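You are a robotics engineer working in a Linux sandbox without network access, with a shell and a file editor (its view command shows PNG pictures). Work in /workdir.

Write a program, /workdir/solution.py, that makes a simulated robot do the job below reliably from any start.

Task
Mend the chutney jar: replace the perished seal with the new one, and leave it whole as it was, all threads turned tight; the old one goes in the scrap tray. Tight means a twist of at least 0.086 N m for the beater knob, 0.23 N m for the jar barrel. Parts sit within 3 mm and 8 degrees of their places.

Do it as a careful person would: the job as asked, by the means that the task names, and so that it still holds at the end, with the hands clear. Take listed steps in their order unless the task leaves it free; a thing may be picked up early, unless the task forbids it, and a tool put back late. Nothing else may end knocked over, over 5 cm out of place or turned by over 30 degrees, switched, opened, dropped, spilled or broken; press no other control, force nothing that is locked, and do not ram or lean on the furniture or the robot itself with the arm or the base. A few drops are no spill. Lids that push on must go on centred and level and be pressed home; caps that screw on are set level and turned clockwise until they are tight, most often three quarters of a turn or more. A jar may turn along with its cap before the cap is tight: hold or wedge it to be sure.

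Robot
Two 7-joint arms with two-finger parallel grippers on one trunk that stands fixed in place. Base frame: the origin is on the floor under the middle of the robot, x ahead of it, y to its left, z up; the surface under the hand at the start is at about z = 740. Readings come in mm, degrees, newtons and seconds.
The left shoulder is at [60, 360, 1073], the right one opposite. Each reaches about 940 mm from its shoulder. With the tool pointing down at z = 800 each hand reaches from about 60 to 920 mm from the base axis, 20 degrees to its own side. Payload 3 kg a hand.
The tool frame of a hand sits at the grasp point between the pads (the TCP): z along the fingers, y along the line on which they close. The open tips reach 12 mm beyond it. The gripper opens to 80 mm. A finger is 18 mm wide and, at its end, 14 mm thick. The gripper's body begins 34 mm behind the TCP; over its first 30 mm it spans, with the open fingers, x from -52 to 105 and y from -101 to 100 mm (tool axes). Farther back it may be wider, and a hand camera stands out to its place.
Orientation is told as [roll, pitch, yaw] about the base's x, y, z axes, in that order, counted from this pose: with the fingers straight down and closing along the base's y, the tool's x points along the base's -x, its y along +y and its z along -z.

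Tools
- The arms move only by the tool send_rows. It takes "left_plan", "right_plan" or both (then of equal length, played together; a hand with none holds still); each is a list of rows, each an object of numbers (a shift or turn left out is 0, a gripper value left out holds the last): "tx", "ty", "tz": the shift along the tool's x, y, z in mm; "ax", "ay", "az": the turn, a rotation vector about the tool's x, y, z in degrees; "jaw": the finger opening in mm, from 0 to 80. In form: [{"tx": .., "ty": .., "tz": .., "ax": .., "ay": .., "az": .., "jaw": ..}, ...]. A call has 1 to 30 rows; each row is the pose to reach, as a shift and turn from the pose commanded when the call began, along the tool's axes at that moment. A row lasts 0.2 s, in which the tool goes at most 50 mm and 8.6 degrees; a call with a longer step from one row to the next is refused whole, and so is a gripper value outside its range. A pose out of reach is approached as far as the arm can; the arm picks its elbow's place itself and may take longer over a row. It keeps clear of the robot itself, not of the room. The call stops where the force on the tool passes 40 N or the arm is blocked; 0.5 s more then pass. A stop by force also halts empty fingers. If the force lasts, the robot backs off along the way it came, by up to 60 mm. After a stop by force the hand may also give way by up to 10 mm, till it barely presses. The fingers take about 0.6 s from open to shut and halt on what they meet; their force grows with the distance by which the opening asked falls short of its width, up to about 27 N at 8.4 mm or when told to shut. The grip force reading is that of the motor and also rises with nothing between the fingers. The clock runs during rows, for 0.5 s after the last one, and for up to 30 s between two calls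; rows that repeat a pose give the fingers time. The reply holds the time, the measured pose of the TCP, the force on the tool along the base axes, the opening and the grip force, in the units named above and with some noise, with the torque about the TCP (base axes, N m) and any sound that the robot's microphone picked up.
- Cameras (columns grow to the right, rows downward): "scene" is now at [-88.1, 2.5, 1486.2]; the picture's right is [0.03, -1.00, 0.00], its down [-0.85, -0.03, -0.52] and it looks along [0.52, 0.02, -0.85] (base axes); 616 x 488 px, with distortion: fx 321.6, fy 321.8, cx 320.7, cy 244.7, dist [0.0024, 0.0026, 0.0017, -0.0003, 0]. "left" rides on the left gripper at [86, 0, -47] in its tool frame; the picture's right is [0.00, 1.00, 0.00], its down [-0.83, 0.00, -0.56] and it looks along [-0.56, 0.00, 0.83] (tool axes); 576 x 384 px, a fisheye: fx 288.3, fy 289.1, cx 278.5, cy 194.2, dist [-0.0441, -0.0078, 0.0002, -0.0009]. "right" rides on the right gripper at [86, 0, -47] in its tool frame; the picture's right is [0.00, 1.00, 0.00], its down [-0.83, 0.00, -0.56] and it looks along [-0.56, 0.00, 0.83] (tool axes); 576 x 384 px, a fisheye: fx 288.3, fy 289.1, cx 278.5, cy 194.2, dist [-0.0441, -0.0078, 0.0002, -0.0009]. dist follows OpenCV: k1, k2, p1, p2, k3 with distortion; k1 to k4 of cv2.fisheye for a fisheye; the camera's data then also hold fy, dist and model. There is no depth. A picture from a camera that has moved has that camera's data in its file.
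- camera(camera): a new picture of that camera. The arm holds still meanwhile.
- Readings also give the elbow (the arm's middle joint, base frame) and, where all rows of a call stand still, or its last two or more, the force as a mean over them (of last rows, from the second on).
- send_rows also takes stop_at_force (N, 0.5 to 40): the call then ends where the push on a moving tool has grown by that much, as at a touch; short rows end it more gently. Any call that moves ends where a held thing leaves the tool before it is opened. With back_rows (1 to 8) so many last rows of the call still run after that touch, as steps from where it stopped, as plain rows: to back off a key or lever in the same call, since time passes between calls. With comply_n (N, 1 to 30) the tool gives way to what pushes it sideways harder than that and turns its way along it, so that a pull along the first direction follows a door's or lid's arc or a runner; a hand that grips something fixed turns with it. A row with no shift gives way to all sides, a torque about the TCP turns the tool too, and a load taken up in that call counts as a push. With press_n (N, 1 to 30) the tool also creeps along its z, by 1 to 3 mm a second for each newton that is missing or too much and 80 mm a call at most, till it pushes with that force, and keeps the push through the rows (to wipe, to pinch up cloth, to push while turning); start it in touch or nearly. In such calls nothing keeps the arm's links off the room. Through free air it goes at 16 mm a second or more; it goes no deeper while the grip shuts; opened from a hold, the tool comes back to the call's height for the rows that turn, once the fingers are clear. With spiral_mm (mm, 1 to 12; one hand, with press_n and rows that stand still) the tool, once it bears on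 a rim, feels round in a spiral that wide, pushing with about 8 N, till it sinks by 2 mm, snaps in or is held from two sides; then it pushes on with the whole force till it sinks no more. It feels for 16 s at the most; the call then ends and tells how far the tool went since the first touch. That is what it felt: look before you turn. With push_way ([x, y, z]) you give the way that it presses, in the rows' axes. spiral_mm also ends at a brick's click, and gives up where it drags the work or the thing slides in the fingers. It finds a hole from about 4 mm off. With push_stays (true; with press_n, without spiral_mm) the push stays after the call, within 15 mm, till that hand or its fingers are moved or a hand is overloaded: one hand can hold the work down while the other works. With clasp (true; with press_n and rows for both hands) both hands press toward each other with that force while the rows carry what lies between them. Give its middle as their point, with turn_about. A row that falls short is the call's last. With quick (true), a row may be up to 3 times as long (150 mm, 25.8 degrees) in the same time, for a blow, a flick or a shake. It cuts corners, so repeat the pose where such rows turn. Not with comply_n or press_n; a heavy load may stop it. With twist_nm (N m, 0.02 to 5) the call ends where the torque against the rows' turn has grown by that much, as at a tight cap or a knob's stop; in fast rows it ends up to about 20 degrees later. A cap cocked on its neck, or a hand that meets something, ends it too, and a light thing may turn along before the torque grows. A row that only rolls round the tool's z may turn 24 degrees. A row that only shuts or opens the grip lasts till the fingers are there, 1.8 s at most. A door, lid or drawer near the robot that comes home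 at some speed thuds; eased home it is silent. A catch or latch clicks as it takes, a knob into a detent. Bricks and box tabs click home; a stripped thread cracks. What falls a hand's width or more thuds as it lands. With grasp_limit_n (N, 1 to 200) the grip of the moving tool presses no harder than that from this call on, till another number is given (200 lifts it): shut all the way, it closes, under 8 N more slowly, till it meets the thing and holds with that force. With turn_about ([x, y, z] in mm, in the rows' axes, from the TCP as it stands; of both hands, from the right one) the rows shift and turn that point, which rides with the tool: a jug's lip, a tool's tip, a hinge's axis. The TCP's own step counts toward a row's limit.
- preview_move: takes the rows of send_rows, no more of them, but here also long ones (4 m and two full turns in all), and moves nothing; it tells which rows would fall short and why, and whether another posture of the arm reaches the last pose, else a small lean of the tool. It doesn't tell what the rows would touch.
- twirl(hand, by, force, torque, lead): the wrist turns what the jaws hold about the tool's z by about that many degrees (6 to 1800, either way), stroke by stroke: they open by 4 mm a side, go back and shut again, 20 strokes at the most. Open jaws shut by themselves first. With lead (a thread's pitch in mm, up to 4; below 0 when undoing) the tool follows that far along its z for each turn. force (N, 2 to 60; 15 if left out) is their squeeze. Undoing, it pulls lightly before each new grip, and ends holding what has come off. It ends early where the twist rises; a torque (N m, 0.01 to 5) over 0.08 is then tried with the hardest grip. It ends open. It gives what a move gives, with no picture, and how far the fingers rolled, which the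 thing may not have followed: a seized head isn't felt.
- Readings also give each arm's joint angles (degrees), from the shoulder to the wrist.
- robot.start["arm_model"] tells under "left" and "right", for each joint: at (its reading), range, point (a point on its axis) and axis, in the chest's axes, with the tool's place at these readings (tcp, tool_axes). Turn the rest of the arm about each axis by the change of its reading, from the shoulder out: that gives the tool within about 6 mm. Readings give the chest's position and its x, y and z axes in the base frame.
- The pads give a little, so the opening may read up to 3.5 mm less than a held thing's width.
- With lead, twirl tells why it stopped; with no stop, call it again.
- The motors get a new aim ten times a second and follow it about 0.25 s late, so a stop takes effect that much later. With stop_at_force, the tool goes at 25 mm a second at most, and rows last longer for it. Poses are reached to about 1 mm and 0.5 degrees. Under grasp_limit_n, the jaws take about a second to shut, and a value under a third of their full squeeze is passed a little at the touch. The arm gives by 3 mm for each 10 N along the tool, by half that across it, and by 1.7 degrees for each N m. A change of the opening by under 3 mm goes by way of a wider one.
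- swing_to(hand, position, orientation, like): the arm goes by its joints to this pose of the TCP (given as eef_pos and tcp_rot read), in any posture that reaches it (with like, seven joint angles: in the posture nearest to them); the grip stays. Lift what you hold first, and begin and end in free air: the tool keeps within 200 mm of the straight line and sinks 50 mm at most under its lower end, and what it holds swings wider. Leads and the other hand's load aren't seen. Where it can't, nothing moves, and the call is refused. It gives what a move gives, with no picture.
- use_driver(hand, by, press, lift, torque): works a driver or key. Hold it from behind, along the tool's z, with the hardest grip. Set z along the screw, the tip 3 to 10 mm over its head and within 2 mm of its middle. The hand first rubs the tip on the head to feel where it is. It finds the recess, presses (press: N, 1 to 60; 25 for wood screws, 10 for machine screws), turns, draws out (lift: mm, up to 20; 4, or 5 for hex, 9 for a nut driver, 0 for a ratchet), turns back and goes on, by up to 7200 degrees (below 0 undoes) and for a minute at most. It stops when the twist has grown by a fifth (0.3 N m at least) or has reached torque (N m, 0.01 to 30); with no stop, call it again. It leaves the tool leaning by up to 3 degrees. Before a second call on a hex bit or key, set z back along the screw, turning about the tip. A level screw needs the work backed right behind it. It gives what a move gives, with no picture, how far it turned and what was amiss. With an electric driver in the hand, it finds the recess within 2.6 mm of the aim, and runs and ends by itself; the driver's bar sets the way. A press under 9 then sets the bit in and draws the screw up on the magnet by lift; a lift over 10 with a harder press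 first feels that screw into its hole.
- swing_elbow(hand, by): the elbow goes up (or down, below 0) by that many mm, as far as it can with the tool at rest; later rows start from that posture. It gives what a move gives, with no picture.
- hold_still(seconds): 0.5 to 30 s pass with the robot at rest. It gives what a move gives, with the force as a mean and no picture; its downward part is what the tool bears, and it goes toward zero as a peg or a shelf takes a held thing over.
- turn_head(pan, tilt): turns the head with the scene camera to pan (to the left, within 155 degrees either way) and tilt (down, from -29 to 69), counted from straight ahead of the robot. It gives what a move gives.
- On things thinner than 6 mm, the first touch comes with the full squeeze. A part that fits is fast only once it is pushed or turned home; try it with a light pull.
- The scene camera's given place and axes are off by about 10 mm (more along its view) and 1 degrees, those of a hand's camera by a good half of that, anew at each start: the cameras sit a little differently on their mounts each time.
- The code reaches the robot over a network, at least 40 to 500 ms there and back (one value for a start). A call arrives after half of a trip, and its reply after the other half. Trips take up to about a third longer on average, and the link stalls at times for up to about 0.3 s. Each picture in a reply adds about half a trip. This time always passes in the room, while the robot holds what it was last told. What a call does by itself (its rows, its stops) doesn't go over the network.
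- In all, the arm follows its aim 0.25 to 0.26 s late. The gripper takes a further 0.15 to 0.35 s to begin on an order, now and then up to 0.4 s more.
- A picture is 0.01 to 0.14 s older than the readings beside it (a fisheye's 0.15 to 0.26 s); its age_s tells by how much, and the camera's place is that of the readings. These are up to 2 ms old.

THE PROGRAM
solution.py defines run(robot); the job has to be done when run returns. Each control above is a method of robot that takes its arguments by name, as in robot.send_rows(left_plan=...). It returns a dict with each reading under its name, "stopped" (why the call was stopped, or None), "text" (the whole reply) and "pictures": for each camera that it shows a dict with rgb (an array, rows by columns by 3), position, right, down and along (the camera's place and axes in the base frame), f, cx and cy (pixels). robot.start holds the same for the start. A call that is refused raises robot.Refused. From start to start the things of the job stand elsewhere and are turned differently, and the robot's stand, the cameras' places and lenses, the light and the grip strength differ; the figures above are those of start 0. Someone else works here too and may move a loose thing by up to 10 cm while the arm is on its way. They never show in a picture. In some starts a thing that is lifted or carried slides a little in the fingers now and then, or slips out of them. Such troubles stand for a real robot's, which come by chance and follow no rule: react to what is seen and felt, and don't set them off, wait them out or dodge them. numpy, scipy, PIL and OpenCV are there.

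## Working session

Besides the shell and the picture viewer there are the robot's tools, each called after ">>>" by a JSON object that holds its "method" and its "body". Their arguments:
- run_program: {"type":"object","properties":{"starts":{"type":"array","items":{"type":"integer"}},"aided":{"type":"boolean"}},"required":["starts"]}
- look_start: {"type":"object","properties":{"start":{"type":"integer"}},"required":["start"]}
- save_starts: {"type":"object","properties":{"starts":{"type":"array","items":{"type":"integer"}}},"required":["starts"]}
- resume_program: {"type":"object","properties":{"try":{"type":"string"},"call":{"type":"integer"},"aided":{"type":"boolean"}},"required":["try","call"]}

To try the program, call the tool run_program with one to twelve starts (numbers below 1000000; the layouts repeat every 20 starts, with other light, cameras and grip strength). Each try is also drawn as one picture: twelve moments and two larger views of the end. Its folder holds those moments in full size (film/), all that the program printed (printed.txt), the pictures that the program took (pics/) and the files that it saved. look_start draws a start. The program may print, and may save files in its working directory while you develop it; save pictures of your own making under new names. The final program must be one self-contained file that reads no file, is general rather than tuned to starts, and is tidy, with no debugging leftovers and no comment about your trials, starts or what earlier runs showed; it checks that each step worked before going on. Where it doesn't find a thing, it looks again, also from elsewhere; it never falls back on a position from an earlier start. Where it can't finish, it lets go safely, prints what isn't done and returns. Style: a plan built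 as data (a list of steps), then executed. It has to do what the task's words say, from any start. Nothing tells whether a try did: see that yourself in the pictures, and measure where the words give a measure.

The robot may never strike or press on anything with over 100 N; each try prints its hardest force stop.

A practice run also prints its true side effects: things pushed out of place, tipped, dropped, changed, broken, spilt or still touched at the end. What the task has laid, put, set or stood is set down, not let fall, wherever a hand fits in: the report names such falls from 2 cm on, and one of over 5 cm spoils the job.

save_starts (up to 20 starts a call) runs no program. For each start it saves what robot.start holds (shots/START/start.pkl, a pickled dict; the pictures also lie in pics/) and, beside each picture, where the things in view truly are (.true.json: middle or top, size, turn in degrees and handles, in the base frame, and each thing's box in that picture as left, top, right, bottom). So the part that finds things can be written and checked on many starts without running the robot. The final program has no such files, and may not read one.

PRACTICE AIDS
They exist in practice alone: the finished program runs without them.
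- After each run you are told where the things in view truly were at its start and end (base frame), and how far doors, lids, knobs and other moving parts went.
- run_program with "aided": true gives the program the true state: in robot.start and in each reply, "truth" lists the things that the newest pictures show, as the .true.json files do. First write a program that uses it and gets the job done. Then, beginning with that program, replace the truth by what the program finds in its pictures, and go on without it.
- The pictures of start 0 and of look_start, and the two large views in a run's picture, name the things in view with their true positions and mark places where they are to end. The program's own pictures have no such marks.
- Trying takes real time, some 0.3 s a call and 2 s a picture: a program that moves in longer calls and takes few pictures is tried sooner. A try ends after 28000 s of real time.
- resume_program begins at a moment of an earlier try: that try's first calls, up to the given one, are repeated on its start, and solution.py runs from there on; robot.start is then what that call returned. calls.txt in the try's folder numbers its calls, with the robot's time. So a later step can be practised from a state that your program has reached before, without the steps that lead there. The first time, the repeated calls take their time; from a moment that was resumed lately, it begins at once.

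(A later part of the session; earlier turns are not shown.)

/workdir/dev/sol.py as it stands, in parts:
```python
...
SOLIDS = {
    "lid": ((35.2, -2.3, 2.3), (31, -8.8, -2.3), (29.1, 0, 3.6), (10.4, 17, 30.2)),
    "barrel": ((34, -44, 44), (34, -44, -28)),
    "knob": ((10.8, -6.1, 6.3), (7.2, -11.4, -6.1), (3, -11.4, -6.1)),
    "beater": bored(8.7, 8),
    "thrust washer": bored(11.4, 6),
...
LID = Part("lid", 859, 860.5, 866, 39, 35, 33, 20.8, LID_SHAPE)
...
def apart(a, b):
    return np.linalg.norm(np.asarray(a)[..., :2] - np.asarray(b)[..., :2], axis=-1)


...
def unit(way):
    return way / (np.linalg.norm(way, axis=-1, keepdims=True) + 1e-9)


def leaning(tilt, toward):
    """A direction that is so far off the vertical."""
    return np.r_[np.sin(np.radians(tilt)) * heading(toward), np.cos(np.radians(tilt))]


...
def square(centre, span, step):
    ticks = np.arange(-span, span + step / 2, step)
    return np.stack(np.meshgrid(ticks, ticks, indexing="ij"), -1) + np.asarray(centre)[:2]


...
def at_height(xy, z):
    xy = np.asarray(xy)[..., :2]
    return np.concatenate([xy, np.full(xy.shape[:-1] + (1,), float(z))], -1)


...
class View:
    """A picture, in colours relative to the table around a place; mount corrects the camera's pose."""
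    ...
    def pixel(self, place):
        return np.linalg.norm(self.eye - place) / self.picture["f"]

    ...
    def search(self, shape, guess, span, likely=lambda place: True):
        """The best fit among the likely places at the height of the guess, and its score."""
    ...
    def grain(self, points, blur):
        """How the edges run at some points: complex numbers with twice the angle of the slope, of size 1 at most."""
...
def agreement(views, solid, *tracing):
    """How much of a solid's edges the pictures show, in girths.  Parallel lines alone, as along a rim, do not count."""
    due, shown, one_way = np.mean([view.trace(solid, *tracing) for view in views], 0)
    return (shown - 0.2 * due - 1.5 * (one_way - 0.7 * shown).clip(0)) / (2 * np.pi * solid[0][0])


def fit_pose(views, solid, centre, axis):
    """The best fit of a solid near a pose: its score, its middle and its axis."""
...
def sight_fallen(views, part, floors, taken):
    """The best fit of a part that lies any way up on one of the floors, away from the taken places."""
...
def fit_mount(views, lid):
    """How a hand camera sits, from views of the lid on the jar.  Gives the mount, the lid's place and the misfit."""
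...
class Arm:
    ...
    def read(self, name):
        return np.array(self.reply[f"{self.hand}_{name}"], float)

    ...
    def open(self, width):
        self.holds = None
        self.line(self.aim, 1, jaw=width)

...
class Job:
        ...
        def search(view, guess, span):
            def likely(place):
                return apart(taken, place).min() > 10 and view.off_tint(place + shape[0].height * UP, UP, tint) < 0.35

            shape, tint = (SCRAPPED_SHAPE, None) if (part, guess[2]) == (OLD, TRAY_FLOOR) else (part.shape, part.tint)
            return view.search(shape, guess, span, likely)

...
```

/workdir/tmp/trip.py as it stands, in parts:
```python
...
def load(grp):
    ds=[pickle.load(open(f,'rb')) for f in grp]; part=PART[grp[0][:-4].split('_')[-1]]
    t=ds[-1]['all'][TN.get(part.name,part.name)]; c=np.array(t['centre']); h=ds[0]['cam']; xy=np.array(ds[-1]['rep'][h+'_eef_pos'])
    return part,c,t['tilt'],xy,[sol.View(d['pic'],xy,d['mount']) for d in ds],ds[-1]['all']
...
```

```bash
cd /workdir; sed -n 960,1444p solution.py
```

```text
        centre = self.jar + arm.off_centre * heading(arm.aim[5])
        self.travel(arm, centre, arm.aim[5])
        arm.move(centre, above + 10, step=6, stop_at_force=4)
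        for shift in [0, *nudges(0.9, 1.8)]:
            arm.settle(centre + shift, above, stop_at_force=3)
            if arm.touch(inside - 2, step=0.7) < inside:
                return
            arm.move(z=above, step=2)
        raise Trouble(f"the {part.name} does not go into its place")

    def bring(self, part):
        """Set a loose part on the jar and keep hold of it; gives the arm."""
        arm = self.fetch(part, self.jar)
        self.astray = part
        self.find_jar(arm, self.beater_yaw if part is BEATER else 0)
        self.offer(arm, part)
        rest, centre = part.rest + part.grip, arm.pose[:2]
        for shift in nudges(0.6, 1.1):
            if arm.pose[2] < rest + 7 or arm.touch(rest + 3, force=6, step=3) < rest + 7:
                break
            arm.go(centre + shift)
        if arm.touch(rest - 5) > rest + 1.5:
            arm.touch(rest - 5, force=6)
        require(abs(arm.pose[2] - rest) < 2.2, f"the {part.name} stops {arm.pose[2] - rest:.0f} mm off its place")
        arm.holds, self.astray, self.on_jar[part] = None, None, part.rest
        return arm

    def take_hold(self, part):
        """Get hold of a part on the jar, bringing it there if need be; gives the arm."""
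        if part not in self.on_jar:
            return self.bring(part)
        arm = self.use(self.arms[0])
        view = self.find_jar(arm)
        if part is BEATER:
            self.beater_yaw = self.between_arms(arm, view, at_height(self.jar, part.seat))[0]
        require(self.grasp_on_jar(arm, part, self.on_jar[part]), f"the fingers missed the {part.name}")
        return arm

    def release(self, arm, part):
        arm.open(opening(part))
        arm.move(z=self.level(arm), step=15)

    def regrip(self, arm, part, yaw):
        arm.open(opening(part))
        arm.move(self.jar, self.on_jar[part] + part.grip, yaw)
        arm.settle(self.jar, arm.aim[2])
        require(abs(arm.shut(part) - part.width) < 2.5, f"the fingers missed the {part.name}")

    @staticmethod
    def comes_free(arm, part):
        """Lift a threaded part and weigh it, until it is too high to slide back; it is lowered if the thread has it."""
        start = arm.aim[2]
        for lift in (4, 8, 14, 21, 28):
            arm.move(z=start + lift, step=2)
            if arm.borne() > part.thread.weight:
                arm.touch(start, force=6, step=1.5)
                return False
        return True

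    @staticmethod
    def turn_back(arm, first, z, wary):
        """Undo a thread by one stroke.  Near its end, wary, this stops at a jam; tells whether it went through."""
        if wary:
            for turn in (7, 14, 21, 28):
                arm.move(yaw=first + turn)
                if abs(arm.read("wrist_torque")[2]) > JAM:
                    return False
            return arm.go(z=z, yaw=first + STROKE, twist_nm=JAM)
        arm.move(yaw=first + 8)
        arm.move(z=z, yaw=first + STROKE)
        return True

    @staticmethod
    def tighten(arm, thread):
        """Turn on in small steps until the twist stands; gives the highest mean of three steps."""
        twists, best = [0, 0], 0
        while len(twists) < 16 and best < thread.tight and abs(arm.aim[5] - arm.mid_yaw) < 150:
            arm.go(yaw=arm.aim[5] - thread.creep)
            twists.append(arm.read("wrist_torque")[2])
            best = max(best, np.mean(twists[-3:]))
            if len(twists) > 7 and best < thread.snug / 2 or twists[-1] > 1.5 * thread.tight:
                return max(best, twists[-1])
        return best

    def top_of(self, arm, part):
        """Feel how high the top of a part on the jar is."""
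        top = part.seat + part.height + FINGER_TIP
        arm.move(self.jar + (part is BARREL) * 33 * heading(arm.aim[5] + 90), top + 12, jaw=0, step=8, hold=2)
        felt = arm.touch(top - 4) - FINGER_TIP
        arm.move(z=self.level(arm), step=15)
        return felt

    # ---- the steps

    def survey(self):
        """Map the bench with the scene camera."""
        self.clear_off()
        for pan in (None, 0, 20, -20):
            if pan is not None:
                self.robot.turn_head(pan=pan, tilt=48)
            view = View(self.robot.camera(camera="scene")["pictures"]["scene"], (640, 0))
            self.table, top = map_table(view)
            jar, tray, board = map_things(view, top)
            if all(place is not None for place in (jar, tray, board)):
                break
        else:
            raise Trouble("the jar, the tray and the spares board are not all in view")
        self.jar, self.tray, self.board = jar, at_height(tray, TRAY_FLOOR), board
        self.leaflet = map_leaflet(view, top & ~self.table, jar, tray, board)
        self.share_work(REACH - 25)

    def calibrate(self):
        """Learn from the lid how each hand's camera sits, and by how much the map is off."""
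        if self.setbacks:
            self.survey()
        lid = at_height(self.jar, LID.seat)
        for arm in self.arms[::-1]:
            arm.mount = np.zeros(6)
            for yaw in (0, 60, -40):
                self.use(arm).move(arm.within_reach(lid), 1000, -arm.side * yaw, jaw=80, hold=3)
                seen, score = sight_lid(arm.look(), lid, 60 if yaw == 0 else 120)
                if score > 0.5:
                    break
            require(score > 0.5, "the jar is nowhere to be seen")
            lid, views = at_height(seen, LID.seat), []
            for z, yaw in ((1000, 0), (925, 50), (925, -40), (925, -130)):
                arm.move(arm.within_reach(lid), z, arm.side * yaw, step=20, hold=3)
                views.append(arm.look())
            arm.mount, lid, misfit = fit_mount(views, lid)
            require(misfit < 60, f"the {arm.hand} camera's views of the lid disagree")
        require(apart(lid, self.jar) < 45 or self.setbacks, "the jar is not where the map has it")
        shift = lid[:2] - self.jar
        self.jar, self.board, self.tray[:2] = lid[:2], self.board + shift, self.tray[:2] + shift
        self.table = ndimage.shift(self.table, shift / MAP_STEP, order=0)
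        self.leaflet = ndimage.shift(self.leaflet, shift / MAP_STEP, order=0)
        self.loose[NEW] = at_height(self.board, SPARE_SEAT)

    def pull_off(self, part):
        """Pull the lid off while the other hand holds the barrel from the side."""
        if part in self.loose:
            return self.clear_away(part)
        arm, helper = self.arms
        self.find_jar(self.use(arm))
        toward = -helper.side * min(abs(bearing(self.jar - helper.shoulder)) + 32, 70 if helper is self.left else 85)
        hold = np.r_[self.jar, 811, 0, 82, toward + 180]
        back = np.r_[-tool_axes(hold)[:, 2], 0, 0, 0]
        arm.move(self.jar, 935, toward + 180 * helper.side, jaw=opening(part))
        helper.open(80)
        helper.swing(hold + 100 * back + (0, 0, 70, 0, 0, 0), SIDEWAYS)
        for distance, step in ((80, 30), (10, 5)):
            helper.move(hold + distance * back, (hold + distance * back)[2], step=step, stop_at_force=8)
        require(abs(helper.shut(BARREL) - BARREL.width) < 4, "the fingers missed the barrel")
        require(self.grasp_on_jar(arm, part, part.seat, arm.aim[5]), "the fingers missed the lid")
        arm.move(z=arm.aim[2] + 12, step=2)
        require(abs(arm.width - part.width) < 2 and arm.borne() < 2, "the lid did not come off")
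        self.raise_off_jar(arm, part)
        helper.open(80)
        helper.withdraw()
        self.park(arm)

    def unscrew(self, part):
        """Undo a thread until only the part's own weight hangs on the hand, and park the part."""
        if part in self.loose:
            return self.clear_away(part)
        arm, thread = self.use(self.arms[0]), part.thread
        self.find_jar(arm)
        first = arm.mid_yaw - STROKE / 2
        require(self.grasp_on_jar(arm, part, self.on_jar[part], first), f"the fingers missed the {part.name}")
        for stroke in range(2 * thread.strokes):
            height = min(self.on_jar[part] + thread.lead * STROKE / 360, part.rest + 1)
            if not self.turn_back(arm, first, height + part.grip, wary=stroke > 0 and height > part.rest):
                self.leave_on_thread(arm, part)
            elif height > part.rest and self.comes_free(arm, part):
                self.raise_off_jar(arm, part)
                return self.park(arm)
            else:
                self.on_jar[part] = height
            self.regrip(arm, part, first)
        raise Trouble(f"the {part.name} does not come off its thread")

    def lift_off(self, part):
        """Draw a part off the spindle and park it."""
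        if part in self.loose:
            return self.clear_away(part)
        arm = self.take_hold(part)
        self.raise_off_jar(arm, part)
        self.park(arm)

    def scrap(self, part):
        """Lay the perished seal in the scrap tray and see that it lies there."""
        if part in self.on_jar:
            arm = self.take_hold(part)
            self.raise_off_jar(arm, part)
            if not arm.reaches(self.tray):
                self.park(arm, self.arms)
        if self.stays_in_tray(part):
            self.astray = None
            return
        if part in self.loose:
            arm = self.fetch(part, self.tray)
        self.find_tray(arm)
        self.set_down(arm, self.tray)
        self.find_part(arm, part)
        require(self.loose[part][2] == TRAY_FLOOR, f"the {part.name} is not in the tray")

    def slide_on(self, part):
        """Put a part on the spindle; it is felt to lie at its height."""
        if part not in self.on_jar:
            self.release(self.bring(part), part)

    def screw_on(self, part):
        """Run a part down its thread, tighten it and feel that its top is at its height."""
        arm, thread = self.take_hold(part), part.thread
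        first, advance = arm.mid_yaw + STROKE / 2, thread.lead * STROKE / 360
        for _ in range(2 * thread.strokes):
            self.regrip(arm, part, first)
            gentle = self.on_jar[part] - 2 * advance < part.seat
            arm.go(z=arm.aim[2] - advance - 0.3, yaw=first - STROKE, turn=12 if gentle else 24, twist_nm=thread.snug)
            self.on_jar[part] = max(part.seat, self.on_jar[part] - advance * (first - arm.aim[5]) / STROKE)
            if arm.reply["stopped"] and self.tighten(arm, thread) > thread.enough:
                self.release(arm, part)
                self.on_jar[part] = self.top_of(arm, part) - part.height
                if abs(self.on_jar[part] - part.seat) < 2:
                    self.on_jar[part] = part.seat
                    return
                break
        else:
            self.release(arm, part)
        self.unscrew(part)
        raise Trouble(f"the {part.name} did not get tight on its seat")

    def press_on(self, part):
        """Press the lid home and see that it sits level at its height."""
        arm = self.take_hold(part)
        arm.touch(part.seat + part.grip - 9, force=18)
        self.release(arm, part)
        arm.move(self.jar, 935, hold=3)
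        place, score = arm.look().refine(LID_SHAPE, at_height(self.jar, part.seat), 3)
        require(score > 0.6 and abs(place[2] - part.seat) < 1.2 and apart(place, self.jar) < 2.5, "the lid is not home")

    def clear_off(self):
        for arm in self.arms:
            arm.withdraw()

    # ---- troubles

    def recover(self):
        """Empty the hands, park what they held, and retrieve what they lost or could not pick up."""
        urgent = self.setbacks > 1
        for arm in self.arms:
            part = arm.holds
            if arm.lost:
                (self.astray, place), arm.lost, urgent = arm.lost, None, True
                self.loose[self.astray] = at_height(place, TABLE)
            if part and part.thread and apart(arm.aim, self.jar) < 10 and not self.comes_free(arm, part):
                self.leave_on_thread(arm, part)
            elif part:
                arm.move(z=max(arm.aim[2], self.level(arm)), step=8)
            else:
                arm.open(80 if arm.sideways or arm.width > 60 else max(arm.width, 44))
        for arm in self.arms:
            if arm.sideways:
                arm.withdraw()
        for arm in self.arms:
            if arm.holds:
                self.park(arm)
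        if self.astray in self.loose and urgent and not self.stays_in_tray(self.astray):
            self.retrieve(self.astray)
        if self.jar is not None:
            self.share_work(REACH + 10)

    def stays_in_tray(self, part):
        """Whether it is the perished seal, fallen into a nook of the tray where the fingers do not get at it."""
        return part is OLD and part in self.loose and self.loose[part][2] == TRAY_FLOOR and self.setbacks > 2

    def retrieve(self, part):
        """Get a part that has gone astray to lie upright; it may have fallen into its place on the jar."""
        arm = self.use(self.arms[0])
        for height in [SPINDLE_STEP] * (part.seat < SPINDLE_STEP and not part.thread) + [part.rest]:
            if self.grasp_on_jar(arm, part, height):
                self.astray = None
                del self.loose[part]
                if part.thread and not self.comes_free(arm, part):
                    return self.leave_on_thread(arm, part)
                self.raise_off_jar(arm, part)
                return self.park(arm)
            self.release(arm, part)
        self.set_upright(part)
        self.astray = None

    def stations(self, first):
        """Places over which a hand sees all of the table that is in reach, the nearest to a given one first."""
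        clear = (gap(self.leaflet) > 50) & (self.from_end(self.right) > 220) & (self.from_end(self.left) > 60)
        places = MAP[clear & (gap(self.table) < 60) & (self.left.reaches(MAP) | self.right.reaches(MAP))]
        while len(places):
            station = places[apart(places, first).argmin()]
            yield station
            places = places[apart(places, station) > 140]

    def inspect(self, arm, part, xy, span):
        """Look at a place from three sides; gives the best fit of a part there, and the views."""
        stand, views = at_height(arm.within_reach(next(self.stations(xy))), TABLE), []
        if apart(arm.aim, stand) > 2:
            arm.move(z=max(arm.aim[2], self.level(arm)), jaw=80)
            arm.move(yaw=0)
            arm.go(stand, min(arm.aim[2], 940))
        for yaw in (-50, 40, 130):
            if arm.go(z=max(self.hover(part, stand), 890 if span > 50 else 0), yaw=-arm.side * yaw, hold=3, jaw=80):
                views.append(arm.look())
        if not views:
            return 0, None, None, views
        return *sight_fallen(views, part, self.floors(xy, span), self.taken(part)), views

    def find_fallen(self, part, arm):
        """Search ever farther from where a part was; gives an arm that reaches it, its middle, its axis and a view."""
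        for centre in self.stations(self.loose[part]):
            for span, least in ((130, 0.18), (12, 0.26)):
                arm = self.use(self.arm_for(centre, [arm]))
                score, centre, axis, views = self.inspect(arm, part, centre, span)
                if score < least:
                    break
            else:
                return arm, centre, upper_end(views, part, centre, axis), views[-1]
        self.vain_searches += 1
        raise (Trouble if self.vain_searches < 2 else Hopeless)(f"the {part.name} is nowhere to be seen")

    def turning_place(self, part, finder):
        """An arm, rather the idle one, and a spot with room for it to lean the hand, where the part can be got to."""
        for turner in self.arms[::-1]:
            if self.spot_costs(part, [turner], roomy=True).min() < UNFIT:
                room = self.free_spot(part, [turner], roomy=True)
                if finder.reaches(room) or self.spot_costs(part, self.arms).min() < UNFIT:
                    return turner, room
        raise Trouble(f"there is no room to turn the {part.name} over")

    def set_upright(self, part):
        """Find a part that has gone astray.  Move it if it leans; turn it, in a roomy spot, if it has fallen over."""
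        arm = self.arms[0]
        for count in range(8):
            arm, centre, axis, view = self.find_fallen(part, arm)
            tilt, underside = np.degrees(np.arccos(axis[2])), centre[2] - depth(SOLIDS[part.name], axis)
            floor = min((z for *_, z in self.floors(centre, 0)), key=lambda z: abs(z - underside))
            self.loose[part] = at_height(centre, floor)
            if tilt < 15 and underside < floor + 2.5 and (count or self.setbacks < 2):
                return
            require(arm.span(centre) < REACH + 25, f"the {part.name} is out of reach")
            toppled = tilt > 35     # else it settles flat once it is moved
            turner, room = self.turning_place(part, arm) if toppled else (arm, self.free_spot(part, [arm]))
            outward = bearing(room[:2] - turner.shoulder)

            # The fingers meet the part squarely at the yaw across, and again after every period.
            if part is BEATER and abs(axis[2]) > 0.7:
                across, period = beater_angle(view, centre - 4 * UP) + 45, 90
            elif abs(axis[2]) > 0.95:
                across, period = outward, 30
            else:
                across, period = bearing(axis), 90 if abs(axis[2]) < 0.3 and part.radius < 20 else 180

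            yaw = nearest(across, outward, period if tilt > 150 else 180)
            if toppled and arm is turner and apart(centre, room) < 30 and abs(yaw - outward) < 25:
                pitches = np.array(PITCHES) * min(tilt / np.ptp(PITCHES), 1)
                first, last = pitches[::-1] if axis[:2] @ heading(yaw) > 0 else pitches
                self.shunned.append(room)
                self.pinch(arm, part, centre, axis, [yaw], first)
                self.shunned.pop()
                self.lay(arm, part, centre, axis, room, yaw, last)
            else:
                spot = room if arm.reaches(room) else self.free_spot(part, self.arms)
                self.pinch(arm, part, centre, axis, self.pinching_yaws(arm, part, centre, across, period), 0)
                turned = nearest(arm.aim[5] + outward - across, -30 * arm.side, 180)
                self.lay(arm, part, centre, axis, spot, turned, 0)
                arm = turner
        raise Trouble(f"the {part.name} cannot be set upright")

    def pinching_yaws(self, arm, part, centre, across, period):
        """Yaws at which to take a fallen part, the best first: with room for the hand, and meeting it squarely."""
        askew = {across + turn: turn % period > 0 for turn in range(-360, 390, 30)
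                 if -60 <= -arm.side * (across + turn) <= 180}
        rooms = self.rooms(part, at_height(centre, max(centre[2] + 5, lowest_grip(0)) - part.grip), askew)
        return sorted(askew, key=lambda yaw: 20 * askew[yaw] - rooms[yaw] + abs(yaw) / 100)

    def pinch(self, arm, part, centre, axis, yaws, pitch):
        """Close on the widest piece of a fallen part, trying yaws and shifts until the fingers get down around it."""
        solid = SOLIDS[part.name]
        for yaw, aside in [(yaws[0], 0)] + ([] if pitch else list(product(yaws, (4, -4)))):
            back = leaning(pitch, yaw)
            near_end = axis * np.sign(axis @ back) * (abs(axis @ back) > 0.3) * max(solid[0][2] - 10, 0)
            hold = centre + near_end + back * (9 if pitch else 5.5) + aside * leaning(90, yaw)
            hold[2] = max(hold[2], lowest_grip(pitch))
            if apart(arm.aim, hold) > 12:
                self.travel(arm, hold, yaw)
            arm.move(hold, self.level(arm) if pitch else self.hover(part, at_height(centre, TABLE)), yaw, pitch,
                     turn=8 if pitch else 24, jaw=min(80, 2 * part.radius + (14 if pitch else 6)))
            if arm.go(z=hold[2] + 9, step=5, stop_at_force=4):
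                arm.settle(hold, hold[2] + 9, pitch)
                if not arm.go(z=hold[2], step=1.5, stop_at_force=3):
                    arm.move(z=arm.aim[2] + 1.5)
                if arm.pose[2] < hold[2] + 8 and 3 < arm.shut(part) < 2 * part.radius + 0.5:
                    return
                arm.open(min(80, 2 * part.radius + 6))
            arm.move(z=self.hover(part, at_height(centre, TABLE)), step=15)
        raise Trouble(f"the fingers do not get around the {part.name}")

    def lay(self, arm, part, centre, axis, spot, yaw, pitch):
        """Carry a pinched part to a spot, turn the hand to a yaw and a pitch, and lay the part down."""
        turn, hold = pitch - arm.aim[4], arm.aim[:3] - centre
        tipped = Rotation.from_rotvec(turn * leaning(90, arm.aim[5] + 90), degrees=True)
        rest = max(TABLE + depth(SOLIDS[part.name], tipped.apply(axis)) + tipped.apply(hold)[2], lowest_grip(pitch))
        sweep = np.linalg.norm(hold) + np.hypot(part.radius, part.height / 2)
        if arm.go(z=(TABLE + 15 if pitch else self.level(arm) - FINGER_TIP - 8) + sweep, step=5, stop_at_force=8):
            arm.go(spot, yaw=yaw, pitch=pitch, step=20, turn=8)
        if arm.width > 2 and arm.go(z=rest + 8, step=5, stop_at_force=5):
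            arm.touch(max(rest - 4, lowest_grip(pitch)))
        self.loose[part] = at_height(arm.pose, TABLE)
        arm.open(min(80, 2 * part.radius + 20))
        arm.move(z=self.level(arm) + 10, step=15)
        arm.move(yaw=arm.aim[5], turn=8)

    def leave_on_thread(self, arm, part):
        """Start a part that has caught on its thread by a quarter turn, so that it can go on either way."""
        arm.touch(part.rest + part.grip - 4)
        self.on_jar[part] = part.rest
        self.regrip(arm, part, arm.mid_yaw)
        arm.move(yaw=arm.aim[5] - 90)
        self.release(arm, part)

    def give_up(self):
        """Set down whatever is still held, and take the hands away."""
        for arm in self.arms:
            if arm.holds:
                arm.touch(TABLE + arm.holds.grip - 6, step=3)
            arm.open(80)
        self.clear_off()


PLAN = [
    (Job.survey,),
    (Job.calibrate,),
    (Job.pull_off, LID),
    (Job.unscrew, BARREL),
    (Job.unscrew, KNOB),
    (Job.lift_off, BEATER),
    (Job.lift_off, BRASS),
    (Job.lift_off, NYLON),
    (Job.scrap, OLD),
    (Job.slide_on, NEW),
    (Job.slide_on, NYLON),
    (Job.slide_on, BRASS),
    (Job.slide_on, BEATER),
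    (Job.screw_on, KNOB),
    (Job.screw_on, BARREL),
    (Job.press_on, LID),
    (Job.clear_off,),
]
ATTEMPTS = 7


def describe(step):
    return " ".join([step[0].__name__.replace("_", " "), *(f"the {part.name}" for part in step[1:])])


def perform(job, action, *arguments):
    """Run a step, after a setback anew and with empty hands; tells whether it worked."""
    for job.setbacks in range(ATTEMPTS):
        try:
            if job.setbacks and action is not Job.give_up:
                job.recover()
            action(job, *arguments)
            return True
        except (Trouble, job.robot.Refused) as trouble:
            print(f"  {trouble}")
            if isinstance(trouble, Hopeless):
                break
    return False


def run(robot):
    job = Job(robot)
    for index, step in enumerate(PLAN):
        print(describe(step))
        if not perform(job, *step):
            perform(job, Job.give_up)
            print("Not done:", ", ".join(map(describe, PLAN[index:])))
            return
    print("The jar is mended.")
```

```bash
cd /workdir; cat runs/055_start265/printed.txt; ls runs/055_start265 runs/055_start265/pics | head -150; grep -n "camera" runs/055_start265/calls.txt | sed -n 1,80p | cut -c1-140
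```

```text
survey
calibrate
pull off the lid
unscrew the barrel
  the barrel slipped out of the right hand
  the barrel is nowhere to be seen
  the fingers do not get around the barrel
  the barrel is nowhere to be seen
Not done: unscrew the barrel, unscrew the knob, lift off the beater, lift off the thrust washer, lift off the nylon washer, scrap the perished seal, slide on the new seal, slide on the nylon washer, slide on the thrust washer, slide on the beater, screw on the knob, screw on the barrel, press on the lid, clear off
runs/055_start265:
calls.txt
film
film.png
pics
printed.txt
solution.py

runs/055_start265/pics:
000_left.json
000_left.png
000_right.json
000_right.png
000_scene.json
000_scene.png
006_scene.json
006_scene.png
008_left.json
008_left.png
011_left.json
011_left.png
014_left.json
014_left.png
016_left.json
016_left.png
018_left.json
018_left.png
025_right.json
025_right.png
027_right.json
027_right.png
030_right.json
030_right.png
032_right.json
032_right.png
034_right.json
034_right.png
040_right.json
040_right.png
077_right.json
077_right.png
1003_right.json
1003_right.png
1005_right.json
1005_right.png
1008_right.json
1008_right.png
139_right.json
139_right.png
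141_right.json
141_right.png
144_right.json
144_right.png
150_right.json
150_right.png
152_right.json
152_right.png
154_right.json
154_right.png
178_left.json
178_left.png
180_left.json
180_left.png
182_left.json
182_left.png
188_left.json
188_left.png
190_left.json
190_left.png
192_left.json
192_left.png
210_left.json
210_left.png
212_left.json
212_left.png
214_left.json
214_left.png
219_left.json
219_left.png
221_left.json
221_left.png
224_left.json
224_left.png
229_left.json
229_left.png
231_left.json
231_left.png
233_left.json
233_left.png
239_left.json
239_left.png
241_left.json
241_left.png
243_left.json
243_left.png
249_left.json
249_left.png
251_left.json
251_left.png
253_left.json
253_left.png
258_left.json
258_left.png
260_left.json
260_left.png
262_left.json
262_left.png
268_left.json
268_left.png
270_left.json
270_left.png
272_left.json
272_left.png
277_left.json
277_left.png
280_left.json
280_left.png
282_left.json
282_left.png
287_left.json
287_left.png
289_left.json
289_left.png
291_left.json
291_left.png
297_left.json
297_left.png
299_left.json
299_left.png
301_left.json
301_left.png
306_left.json
306_left.png
308_left.json
308_left.png
311_left.json
311_left.png
316_left.json
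316_left.png
318_left.json
318_left.png
320_left.json
320_left.png
326_left.json
326_left.png
328_left.json
328_left.png
330_left.json
330_left.png
370_left.json
5:5 6.0 s camera
7:7 11.2 s camera
9:9 14.2 s camera
11:11 16.6 s camera
13:13 18.9 s camera
15:15 21.3 s camera
20:20 33.4 s camera
22:22 36.2 s camera
24:24 38.6 s camera
26:26 40.9 s camera
28:28 43.3 s camera
33:33 51.5 s camera
62:62 107.8 s camera
114:114 188.2 s camera
116:116 190.6 s camera
118:118 192.9 s camera
123:123 206.6 s camera
125:125 208.9 s camera
127:127 211.3 s camera
147:147 264.6 s camera
149:149 266.9 s camera
151:151 269.3 s camera
156:156 281.0 s camera
158:158 283.3 s camera
160:160 285.7 s camera
175:175 328.1 s camera
177:177 330.4 s camera
179:179 332.8 s camera
184:184 342.4 s camera
186:186 344.8 s camera
188:188 347.1 s camera
193:193 357.0 s camera
195:195 359.4 s camera
197:197 361.8 s camera
202:202 372.4 s camera
204:204 374.8 s camera
206:206 377.2 s camera
211:211 386.4 s camera
213:213 388.7 s camera
215:215 391.1 s camera
220:220 400.1 s camera
222:222 402.5 s camera
224:224 404.8 s camera
229:229 416.0 s camera
231:231 418.4 s camera
233:233 420.8 s camera
238:238 430.9 s camera
240:240 433.2 s camera
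242:242 435.6 s camera
247:247 447.4 s camera
249:249 449.8 s camera
251:251 452.2 s camera
256:256 464.7 s camera
258:258 467.1 s camera
260:260 469.4 s camera
265:265 480.2 s camera
267:267 482.6 s camera
269:269 485.0 s camera
274:274 498.8 s camera
276:276 501.2 s camera
278:278 503.5 s camera
283:283 515.0 s camera
285:285 517.6 s camera
287:287 520.0 s camera
325:325 598.8 s camera
327:327 601.2 s camera
329:329 603.5 s camera
334:334 615.3 s camera
336:336 617.6 s camera
338:338 620.0 s camera
343:343 633.1 s camera
345:345 635.5 s camera
347:347 638.0 s camera
352:352 649.1 s camera
354:354 651.5 s camera
356:356 653.8 s camera
361:361 665.9 s camera
363:363 668.2 s camera
365:365 670.6 s camera
370:370 680.6 s camera
```

```bash
cd /workdir; python3 - <<'E'
from PIL import Image
ns=[178,180,182,188,190,192,210,212,214,219,221,224]
W,H=576,384
im=Image.new('RGB',(W*3,H*4))
for i,n in enumerate(ns):
    im.paste(Image.open(f'runs/055_start265/pics/{n}_left.png'),((i%3)*W,(i//3)*H))
im.save('dev/m265.png')
E
cat runs/055_start265/pics/210_left.json; sed -n 140,190p runs/055_start265/calls.txt | cut -c1-150
```

```text
{"position": [534.2, 426.3, 936.9], "right": [-0.7624, 0.6471, 0.0003], "down": [0.535, 0.6301, 0.5629], "along": [0.364, 0.4293, -0.8265], "f": 288.3, "cx": 278.5, "cy": 194.2, "fy": 289.1, "dist": [-0.0441, -0.0078, 0.0002, -0.0009], "model": "fisheye", "age_s": 0.171}140 253.8 s send_rows
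141 255.1 s send_rows
142 258.1 s swing_to
143 259.0 s send_rows
144 259.9 s send_rows
145 262.5 s send_rows
146 264.4 s send_rows
147 264.6 s camera
148 266.8 s send_rows
149 266.9 s camera
150 269.1 s send_rows
151 269.3 s camera
152 276.1 s send_rows
153 278.0 s send_rows
154 278.9 s send_rows
155 280.8 s send_rows
156 281.0 s camera
157 283.1 s send_rows
158 283.3 s camera
159 285.5 s send_rows
160 285.7 s camera
161 294.0 s send_rows
162 298.5 s send_rows
163 299.6 s send_rows
164 300.7 s send_rows
165 302.6 s send_rows
166 304.4 s send_rows
167 310.2 s send_rows
168 313.8 s send_rows
169 319.5 s send_rows
170 321.9 s send_rows
171 323.2 s send_rows
172 325.3 s send_rows
173 326.1 s send_rows
174 327.9 s send_rows
175 328.1 s camera
176 330.2 s send_rows
177 330.4 s camera
178 332.6 s send_rows
179 332.8 s camera
180 336.9 s send_rows
181 338.8 s send_rows
182 340.3 s send_rows
183 342.2 s send_rows
184 342.4 s camera
185 344.6 s send_rows
186 344.8 s camera
187 346.9 s send_rows
188 347.1 s camera
189 351.4 s send_rows
190 353.3 s send_rows
```

View /workdir/dev/m265.png

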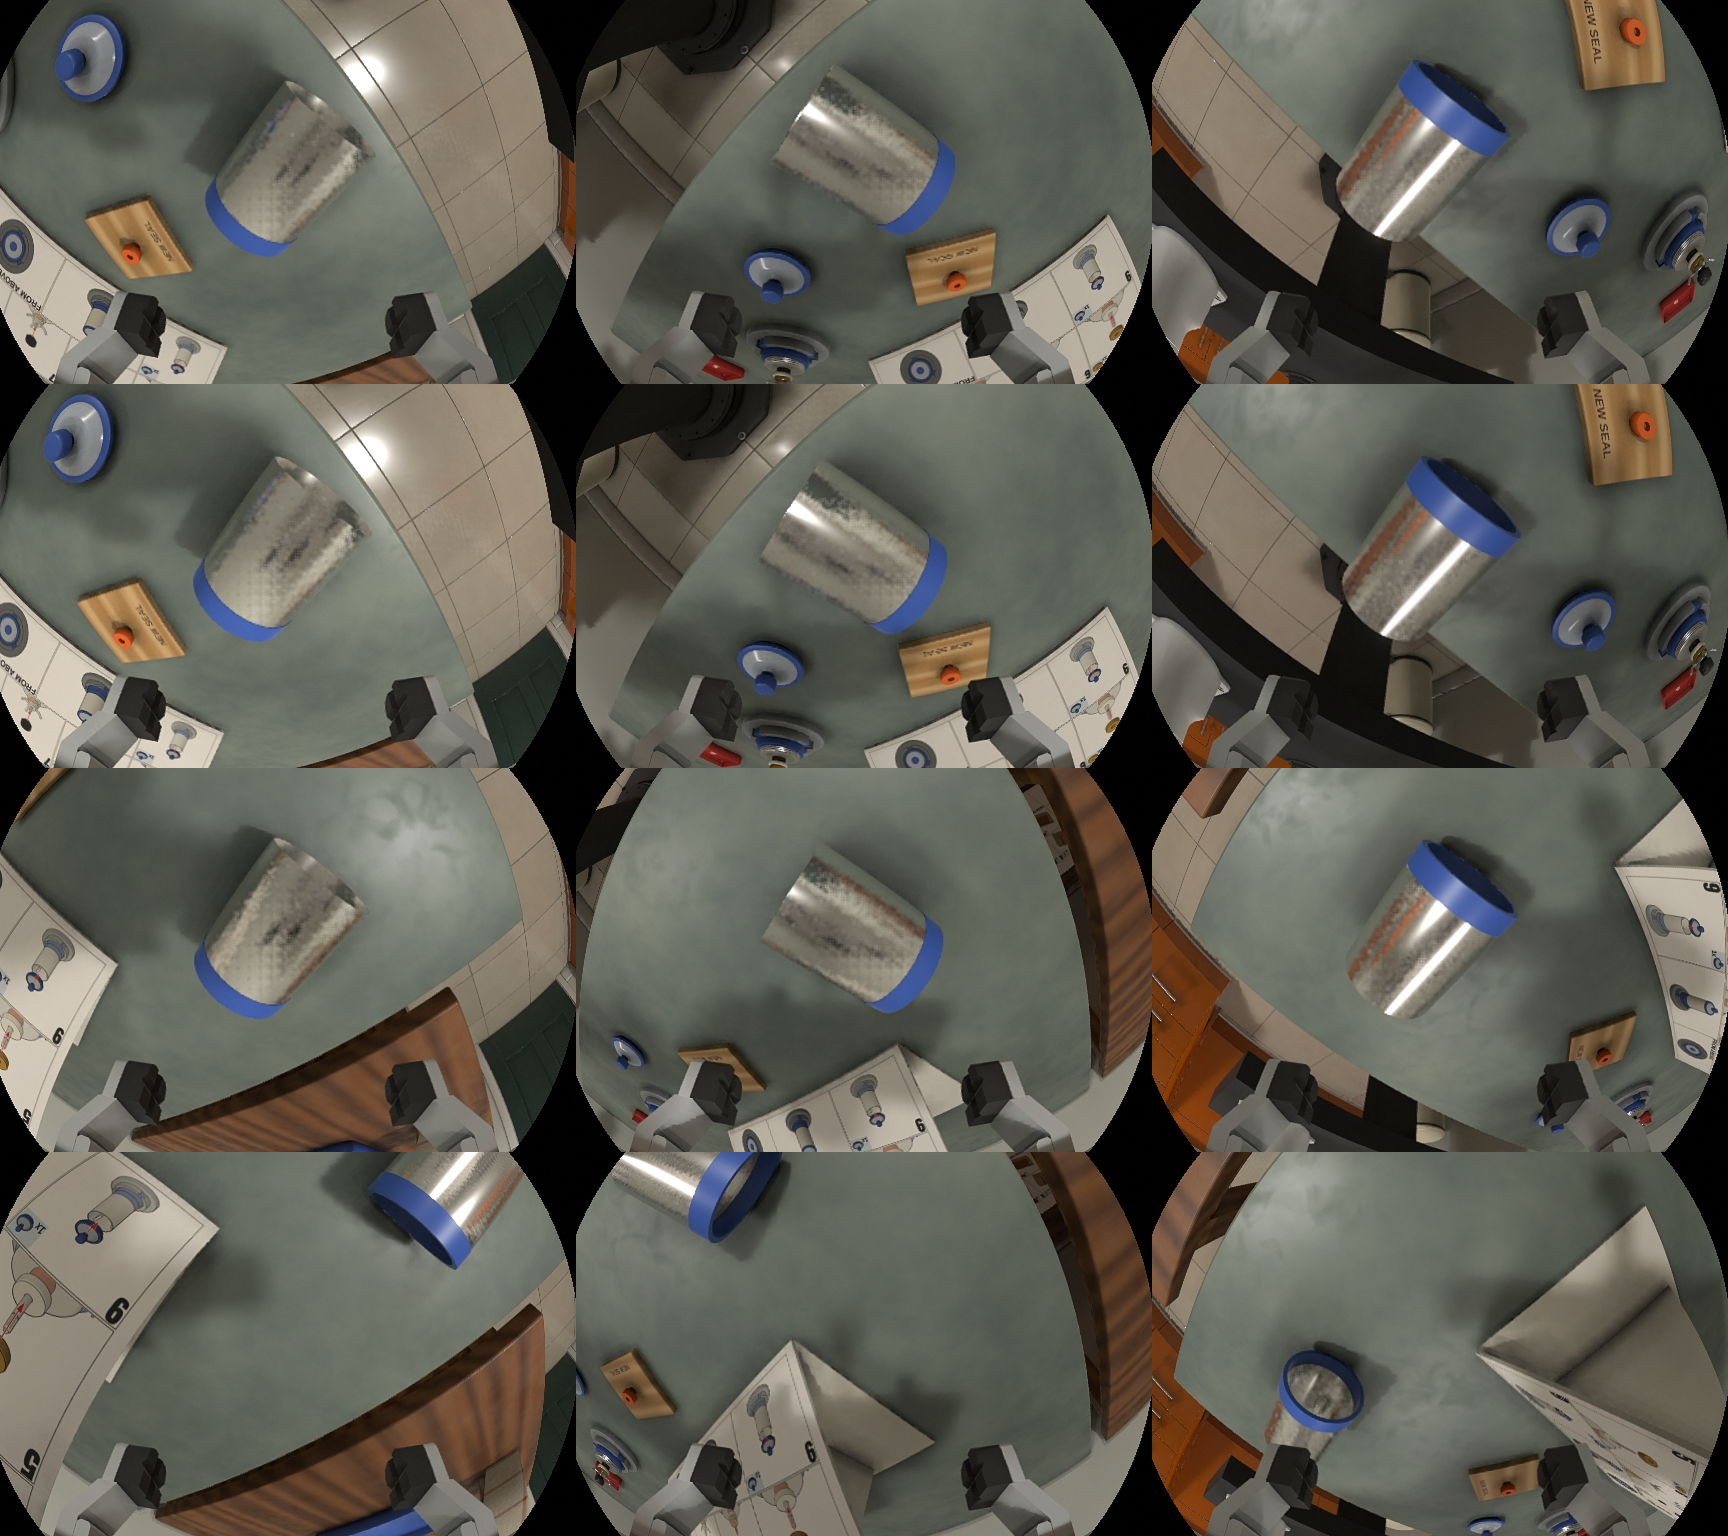

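```bash
cd /workdir; cat > dev/chk265.py <<'E'
import sys, json, importlib.util, time
import numpy as np
from PIL import Image
spec=importlib.util.spec_from_file_location('sol',sys.argv[1] if len(sys.argv)>1 else 'dev/sol.py'); S=importlib.util.module_from_spec(spec); spec.loader.exec_module(S)
R='runs/055_start265/pics/'
def pic(n,h='left'):
    d=json.load(open(f'{R}{n:03d}_{h}.json'))
    for k in ('position','right','down','along'): d[k]=np.array(d[k])
    d['rgb']=np.array(Image.open(f'{R}{n:03d}_{h}.png').convert('RGB'))
    return d
def tcp(p):
    # camera at [86,0,-47] in tool frame
    right,down,along=p['right'],p['down'],p['along']
    x=-0.83*down-0.56*along; z=-0.56*down+0.83*along
    return p['position']-86*x+47*z
views=[S.View(pic(n),tcp(pic(n))) for n in (11,14,16,18)]
lid=S.at_height(tcp(pic(18)),S.LID.seat)
mount,lid,mis=S.fit_mount(views,lid)
print(mount.round(2),lid.round(1),mis)
np.save('dev/mount265.npy',mount)
import glob,re
ns=sorted(int(re.search(r'(\d+)_left',f)[1]) for f in glob.glob(R+'*_left.png'))
ns=[n for n in ns if n>170]
for i in range(0,min(len(ns),54),3):
    vs=[S.View(pic(n),tcp(pic(n)),mount) for n in ns[i:i+3]]
    xy=tcp(pic(ns[i]))[:2]
    out=[]
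    for span in (130,12):
        t=time.time()
        sc,c,a=S.sight_fallen(vs,S.BARREL,[(xy,span,S.TABLE)],[lid[:2]])
        out.append((round(float(sc),3),None if c is None else c.round(0),None if a is None else a.round(2),round(time.time()-t,1)))
    print(ns[i:i+3],tcp(pic(ns[i])).round(0),*out,flush=True)
E
timeout 500 python3 dev/chk265.py
```

```text
[ 1.77 -1.12  8.52  0.04  0.01 -0.07] [641.3 -42.1 859. ] 4.484067709873941
[178, 180, 182] [465. 243. 892.] (0.6, array([463., 252., 775.]), array([-0.97, -0.25, -0.  ]), 6.4) (0.6, array([463., 252., 775.]), array([-0.97, -0.25, -0.  ]), 7.3)
[188, 190, 192] [464. 252. 885.] (0.608, array([464., 252., 775.]), array([-0.97, -0.24,  0.  ]), 5.7) (0.608, array([463., 252., 775.]), array([-0.97, -0.24, -0.01]), 7.3)
[210, 212, 214] [590. 492. 890.] (-0.153, array([600., 484., 773.]), array([-0.86, -0.51,  0.  ]), 4.0) (-0.139, array([592., 501., 774.]), array([-1.  , -0.01, -0.01]), 7.5)
[219, 221, 224] [729. 496. 890.] (0.133, array([661., 509., 777.]), array([0.97, 0.24, 0.06]), 4.3) (0.0, None, None, 0.0)
[229, 231, 233] [637. 360. 890.] (0.023, array([624., 236., 774.]), array([-0.42, -0.91, -0.02]), 4.6) (0.0, None, None, 0.0)
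[239, 241, 243] [450. 496. 891.] (0.022, array([352., 458., 773.]), array([-1.  , -0.01, -0.01]), 4.0) (0.0, None, None, 0.0)
[249, 251, 253] [497. 364. 890.] (-0.065, array([590., 271., 799.]), array([-0.75,  0.12,  0.65]), 3.3) (0.0, None, None, 0.0)
[258, 260, 262] [357. 389. 891.] (-0.136, array([315., 368., 786.]), array([-0.03, -0.06,  1.  ]), 5.5) (-0.304, array([368., 394., 778.]), array([ 0.01, -1.  ,  0.05]), 7.6)
[268, 270, 272] [568. 236. 892.] (-0.056, array([623., 239., 775.]), array([ 0.41,  0.91, -0.06]), 3.9) (-0.24, array([579., 234., 799.]), array([-0.65,  0.32,  0.69]), 7.3)
[277, 280, 282] [428. 241. 890.] (0.057, array([515., 126., 795.]), array([-0.11,  0.58,  0.81]), 4.3) (0.0, None, None, 0.0)
[287, 289, 291] [680. 148. 892.] (0.064, array([751., 103., 781.]), array([-1.  ,  0.03, -0.  ]), 5.7) (0.0, None, None, 0.0)
[297, 299, 301] [500. 113. 892.] (0.368, array([522.,  90., 790.]), array([ 0.06, -0.04,  1.  ]), 4.6) (0.357, array([515.,  89., 791.]), array([-0.12, -0.06,  0.99]), 8.3)
[306, 308, 311] [349. 125. 891.] (0.123, array([479.,  93., 798.]), array([-0.7 , -0.  ,  0.71]), 7.1) (-0.262, array([340., 123., 799.]), array([ 0.02, -0.73,  0.68]), 8.4)
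[316, 318, 320] [612.  24. 891.] (0.165, array([516.,  94., 784.]), array([0.03, 0.02, 1.  ]), 5.2) (-0.339, array([599.,  20., 787.]), array([ 0.07,  0.1 , -0.99]), 7.2)
[326, 328, 330] [652. -52. 884.] (0.172, array([657., -39., 796.]), array([0.51, 0.16, 0.85]), 4.4) (0.136, array([631., -54., 798.]), array([-0.26, -0.46,  0.85]), 7.6)
[370, 373, 375] [528. 379. 891.] (0.463, array([588., 492., 774.]), array([-0.97, -0.24, -0.02]), 4.8) (0.054, array([542., 377., 789.]), array([-0.16, -0.11,  0.98]), 7.1)
[380, 382, 384] [588. 492. 883.] (0.559, array([588., 492., 775.]), array([-0.97, -0.24,  0.  ]), 4.8) (-0.13, array([595., 486., 773.]), array([-0.89, -0.45, -0.01]), 6.6)
[390, 392, 394] [388. 375. 891.] (-0.051, array([515., 394., 800.]), array([-0.55,  0.21,  0.81]), 4.8) (-0.284, array([395., 381., 784.]), array([-0.01, -0.01,  1.  ]), 7.0)
```

```bash
cd /workdir; cat > dev/chk265b.py <<'E'
exec(open('dev/chk265.py').read().split("views=[S.View")[0])
from scipy import ndimage
mount=np.load('dev/mount265.npy')
solid=S.SOLIDS['barrel']
for ns,c in (((178,180,182),(463,252,775)),((210,212,214),(588,492,775)),((380,382,384),(588,492,775)),((370,373,375),(588,492,775))):
    vs=[S.View(pic(n),tcp(pic(n)),mount) for n in ns]
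    c=np.array(c,float); a=S.unit(np.array([-.97,-.24,0]))
    print(ns,S.fit_pose(vs,solid,c,a))
    step=max(2,solid[0][0]/7)
    blur=round(0.55*step/vs[0].pixel(S.at_height(c,S.TABLE)),1)
    grid=S.at_height(S.square(c,130+34,step),S.TABLE)
    edges=np.mean([abs(v.grain(grid+(0,0,17),blur)) for v in vs],0)
    u=ndimage.uniform_filter(edges,int(2*34/step))
    m=len(u)//2
    print('blur',blur,'busy',u[m-4:m+5:2,m-4:m+5:2].round(2), 'share busy',(u>0.2).mean())
    for toward in (180,194,210):
        ax=S.leaning(90,toward)
        cs=S.at_height(S.square(c,10,step),774).reshape(-1,3)
        sc=S.agreement(vs,solid,cs,ax,12,blur)
        print(toward,sc.max().round(3),cs[sc.argmax()].round())
E
timeout 500 python3 dev/chk265b.py
```

```text
(178, 180, 182) (np.float64(0.6001057204089064), array([463.36960808, 251.6378774 , 774.85522396]), array([-0.96797852, -0.25099963, -0.00409464]))
blur 3.7 busy [[0.39 0.4  0.4  0.39 0.36]
 [0.39 0.41 0.41 0.4  0.37]
 [0.38 0.39 0.39 0.38 0.36]
 [0.37 0.38 0.39 0.38 0.37]
 [0.37 0.38 0.39 0.38 0.36]] share busy 0.5685780298256669
180 0.127 [463. 261. 774.]
194 0.625 [463. 252. 774.]
210 0.087 [472. 247. 774.]
(210, 212, 214) (np.float64(0.5806785616449405), array([588.57263677, 491.99526098, 775.04727503]), array([-0.96933493, -0.24563044, -0.00744835]))
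blur 3.7 busy [[0.38 0.39 0.39 0.37 0.34]
 [0.4  0.41 0.41 0.39 0.36]
 [0.39 0.4  0.4  0.39 0.36]
 [0.39 0.4  0.4  0.39 0.37]
 [0.38 0.4  0.4  0.4  0.37]] share busy 0.3600084015963033
180 0.131 [588. 501. 774.]
194 0.613 [588. 492. 774.]
210 0.096 [597. 487. 774.]
(380, 382, 384) (np.float64(0.5588163455198548), array([588.39877755, 492.39452726, 775.0167585 ]), array([-9.69585962e-01, -2.44750751e-01,  3.61148422e-04]))
blur 3.8 busy [[0.41 0.4  0.39 0.37 0.35]
 [0.41 0.41 0.4  0.39 0.36]
 [0.4  0.4  0.39 0.38 0.36]
 [0.39 0.4  0.39 0.39 0.37]
 [0.39 0.4  0.4  0.39 0.37]] share busy 0.4660785549254358
180 0.13 [593. 501. 774.]
194 0.666 [588. 492. 774.]
210 0.092 [593. 487. 774.]
(370, 373, 375) (np.float64(0.4622737173316755), array([587.65940271, 492.01006646, 774.11007625]), array([-0.97091543, -0.23896555, -0.01478792]))
blur 2.7 busy [[0.35 0.32 0.3  0.27 0.25]
 [0.34 0.31 0.28 0.26 0.24]
 [0.32 0.29 0.27 0.24 0.22]
 [0.31 0.28 0.25 0.23 0.21]
 [0.29 0.26 0.24 0.22 0.2 ]] share busy 0.3423650493593783
180 -0.001 [588. 497. 774.]
194 0.358 [588. 492. 774.]
210 0.103 [593. 487. 774.]
```

```bash
cd /workdir; cat > dev/chk265c.py <<'E'
exec(open('dev/chk265.py').read().split("views=[S.View")[0])
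mount=np.load('dev/mount265.npy')
solid=S.SOLIDS['barrel']
jar=np.array([641.3,-42.1]); lid=np.array([515.,91.])
def floors(around,span):
    ledges=[(jar,65,S.HOLDER_PLATE),(jar,35,S.FOOT_TOP)]
    return [(around,span,S.TABLE)]+[l for l in ledges if S.apart(l[0],around)<span+l[1]]
for ns,span in (((316,318,320),130),((326,328,330),12)):
    vs=[S.View(pic(n),tcp(pic(n)),mount) for n in ns]
    xy=tcp(pic(ns[0]))[:2]
    print(ns,xy,S.sight_fallen(vs,S.BARREL,floors(xy,span),[jar,lid]))
vs=[S.View(pic(n),tcp(pic(n)),mount) for n in (210,212,214)]
for toward in range(180,211,2):
    cs=S.at_height(S.square((588,492),10,4.86),774).reshape(-1,3)
    ax=S.leaning(90,toward)
    sc=S.agreement(vs,solid,cs,ax,12,3.7)
    print(toward,sc.max().round(3),S.fit_pose(vs,solid,cs[sc.argmax()],ax)[0].round(3))
E
timeout 500 python3 dev/chk265c.py; cat lt lg; cat dev/opts.py; ls runs | wc -l; grep -l "barrel slipped" runs/*/printed.txt
```

```text
(316, 318, 320) [611.821496  23.943291] (np.float64(0.05147492819538588), array([651.57569594, -54.46959365, 788.91432153]), array([0.04174002, 0.06256449, 0.99716772]))
(326, 328, 330) [651.778304 -51.916351] (np.float64(0.1284771613574681), array([653.25071629, -54.12631849, 796.74559015]), array([ 0.35671621, -0.47604353,  0.80382591]))
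180 0.131 -0.139
182 0.163 0.58
184 0.183 0.58
186 0.342 0.58
188 0.444 0.581
190 0.423 0.58
192 0.542 0.581
194 0.614 0.581
196 0.586 0.58
198 0.482 0.58
200 0.291 0.58
202 0.249 0.58
204 0.179 0.581
206 0.152 0.581
208 0.129 0.581
210 0.096 0.581
#!/bin/bash
grep -E "STOP|REACH|>>>  |INSPECT|TOPPLED|leant|REFUSED|Error" /workdir/runs/$1_start$2/log.txt | grep -v "stop_: 2.5" | sed 's/ t [0-9.]* p / /; s/ Tz -\?0.0[0-9]*//; s/the force on the tool passed.*), *//; s/the [a-z]* hand did not get through: stopped in//; s/ j \[[^]]*\]//; s/ e \[[^]]*\]//; s/ F \[[^]]*\]//; s/  */ /g; s/INSPECT//' | cut -c1-${3:-130}
#!/bin/bash
# lg run start range
sed -n $3p /workdir/runs/$1_start$2/log.txt | grep -v TRUTH | sed 's/ t [0-9.]* p / /; s/ e \[[-0-9,]*\]//; s/ j \[[-0-9,]*\]//; s/ Tz -\?0.0[0-9]*//' | cut -c1-${4:-140}
import drop
drop.watch(robot,brief)
279
runs/025_start0/printed.txt
runs/025_start4/printed.txt
runs/025_start7/printed.txt
runs/025_start8/printed.txt
runs/026_start12/printed.txt
runs/026_start13/printed.txt
runs/026_start14/printed.txt
runs/026_start17/printed.txt
runs/026_start19/printed.txt
runs/026_start2/printed.txt
runs/026_start5/printed.txt
runs/029_start0/printed.txt
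runs/029_start3/printed.txt
runs/029_start6/printed.txt
runs/029_start9/printed.txt
runs/039_start147/printed.txt
runs/040_start162/printed.txt
runs/042_start205/printed.txt
runs/044_start221/printed.txt
runs/045_start235/printed.txt
runs/050_start250/printed.txt
runs/055_start265/printed.txt
```

```bash
cd /workdir; python3 - <<'E'
from PIL import Image
ns=[316,318,320,326,328,330,370,373,375]
W,H=576,384
im=Image.new('RGB',(W*3,H*3))
for i,n in enumerate(ns):
    im.paste(Image.open(f'runs/055_start265/pics/{n}_left.png'),((i%3)*W,(i//3)*H))
im.save('dev/m265b.png')
E
sed -n 287,325p runs/055_start265/calls.txt | tr '\n' ';' | sed 's/ s send_rows//g'
```

```text
287 520.0 s camera;288 528.6;289 529.8;290 531.5;291 534.2;292 535.3;293 537.2;294 538.9;295 540.6;296 542.1;297 543.0;298 545.7;299 546.8;300 547.9;301 549.8;302 551.3;303 552.8;304 554.2;305 555.1;306 557.8;307 558.9;308 560.8;309 562.5;310 564.2;311 565.7;312 567.2;313 569.9;314 571.0;315 572.8;316 574.5;317 579.8;318 584.7;319 589.6;320 592.7;321 594.4;322 595.9;323 596.8;324 598.6;325 598.8 s camera;
```

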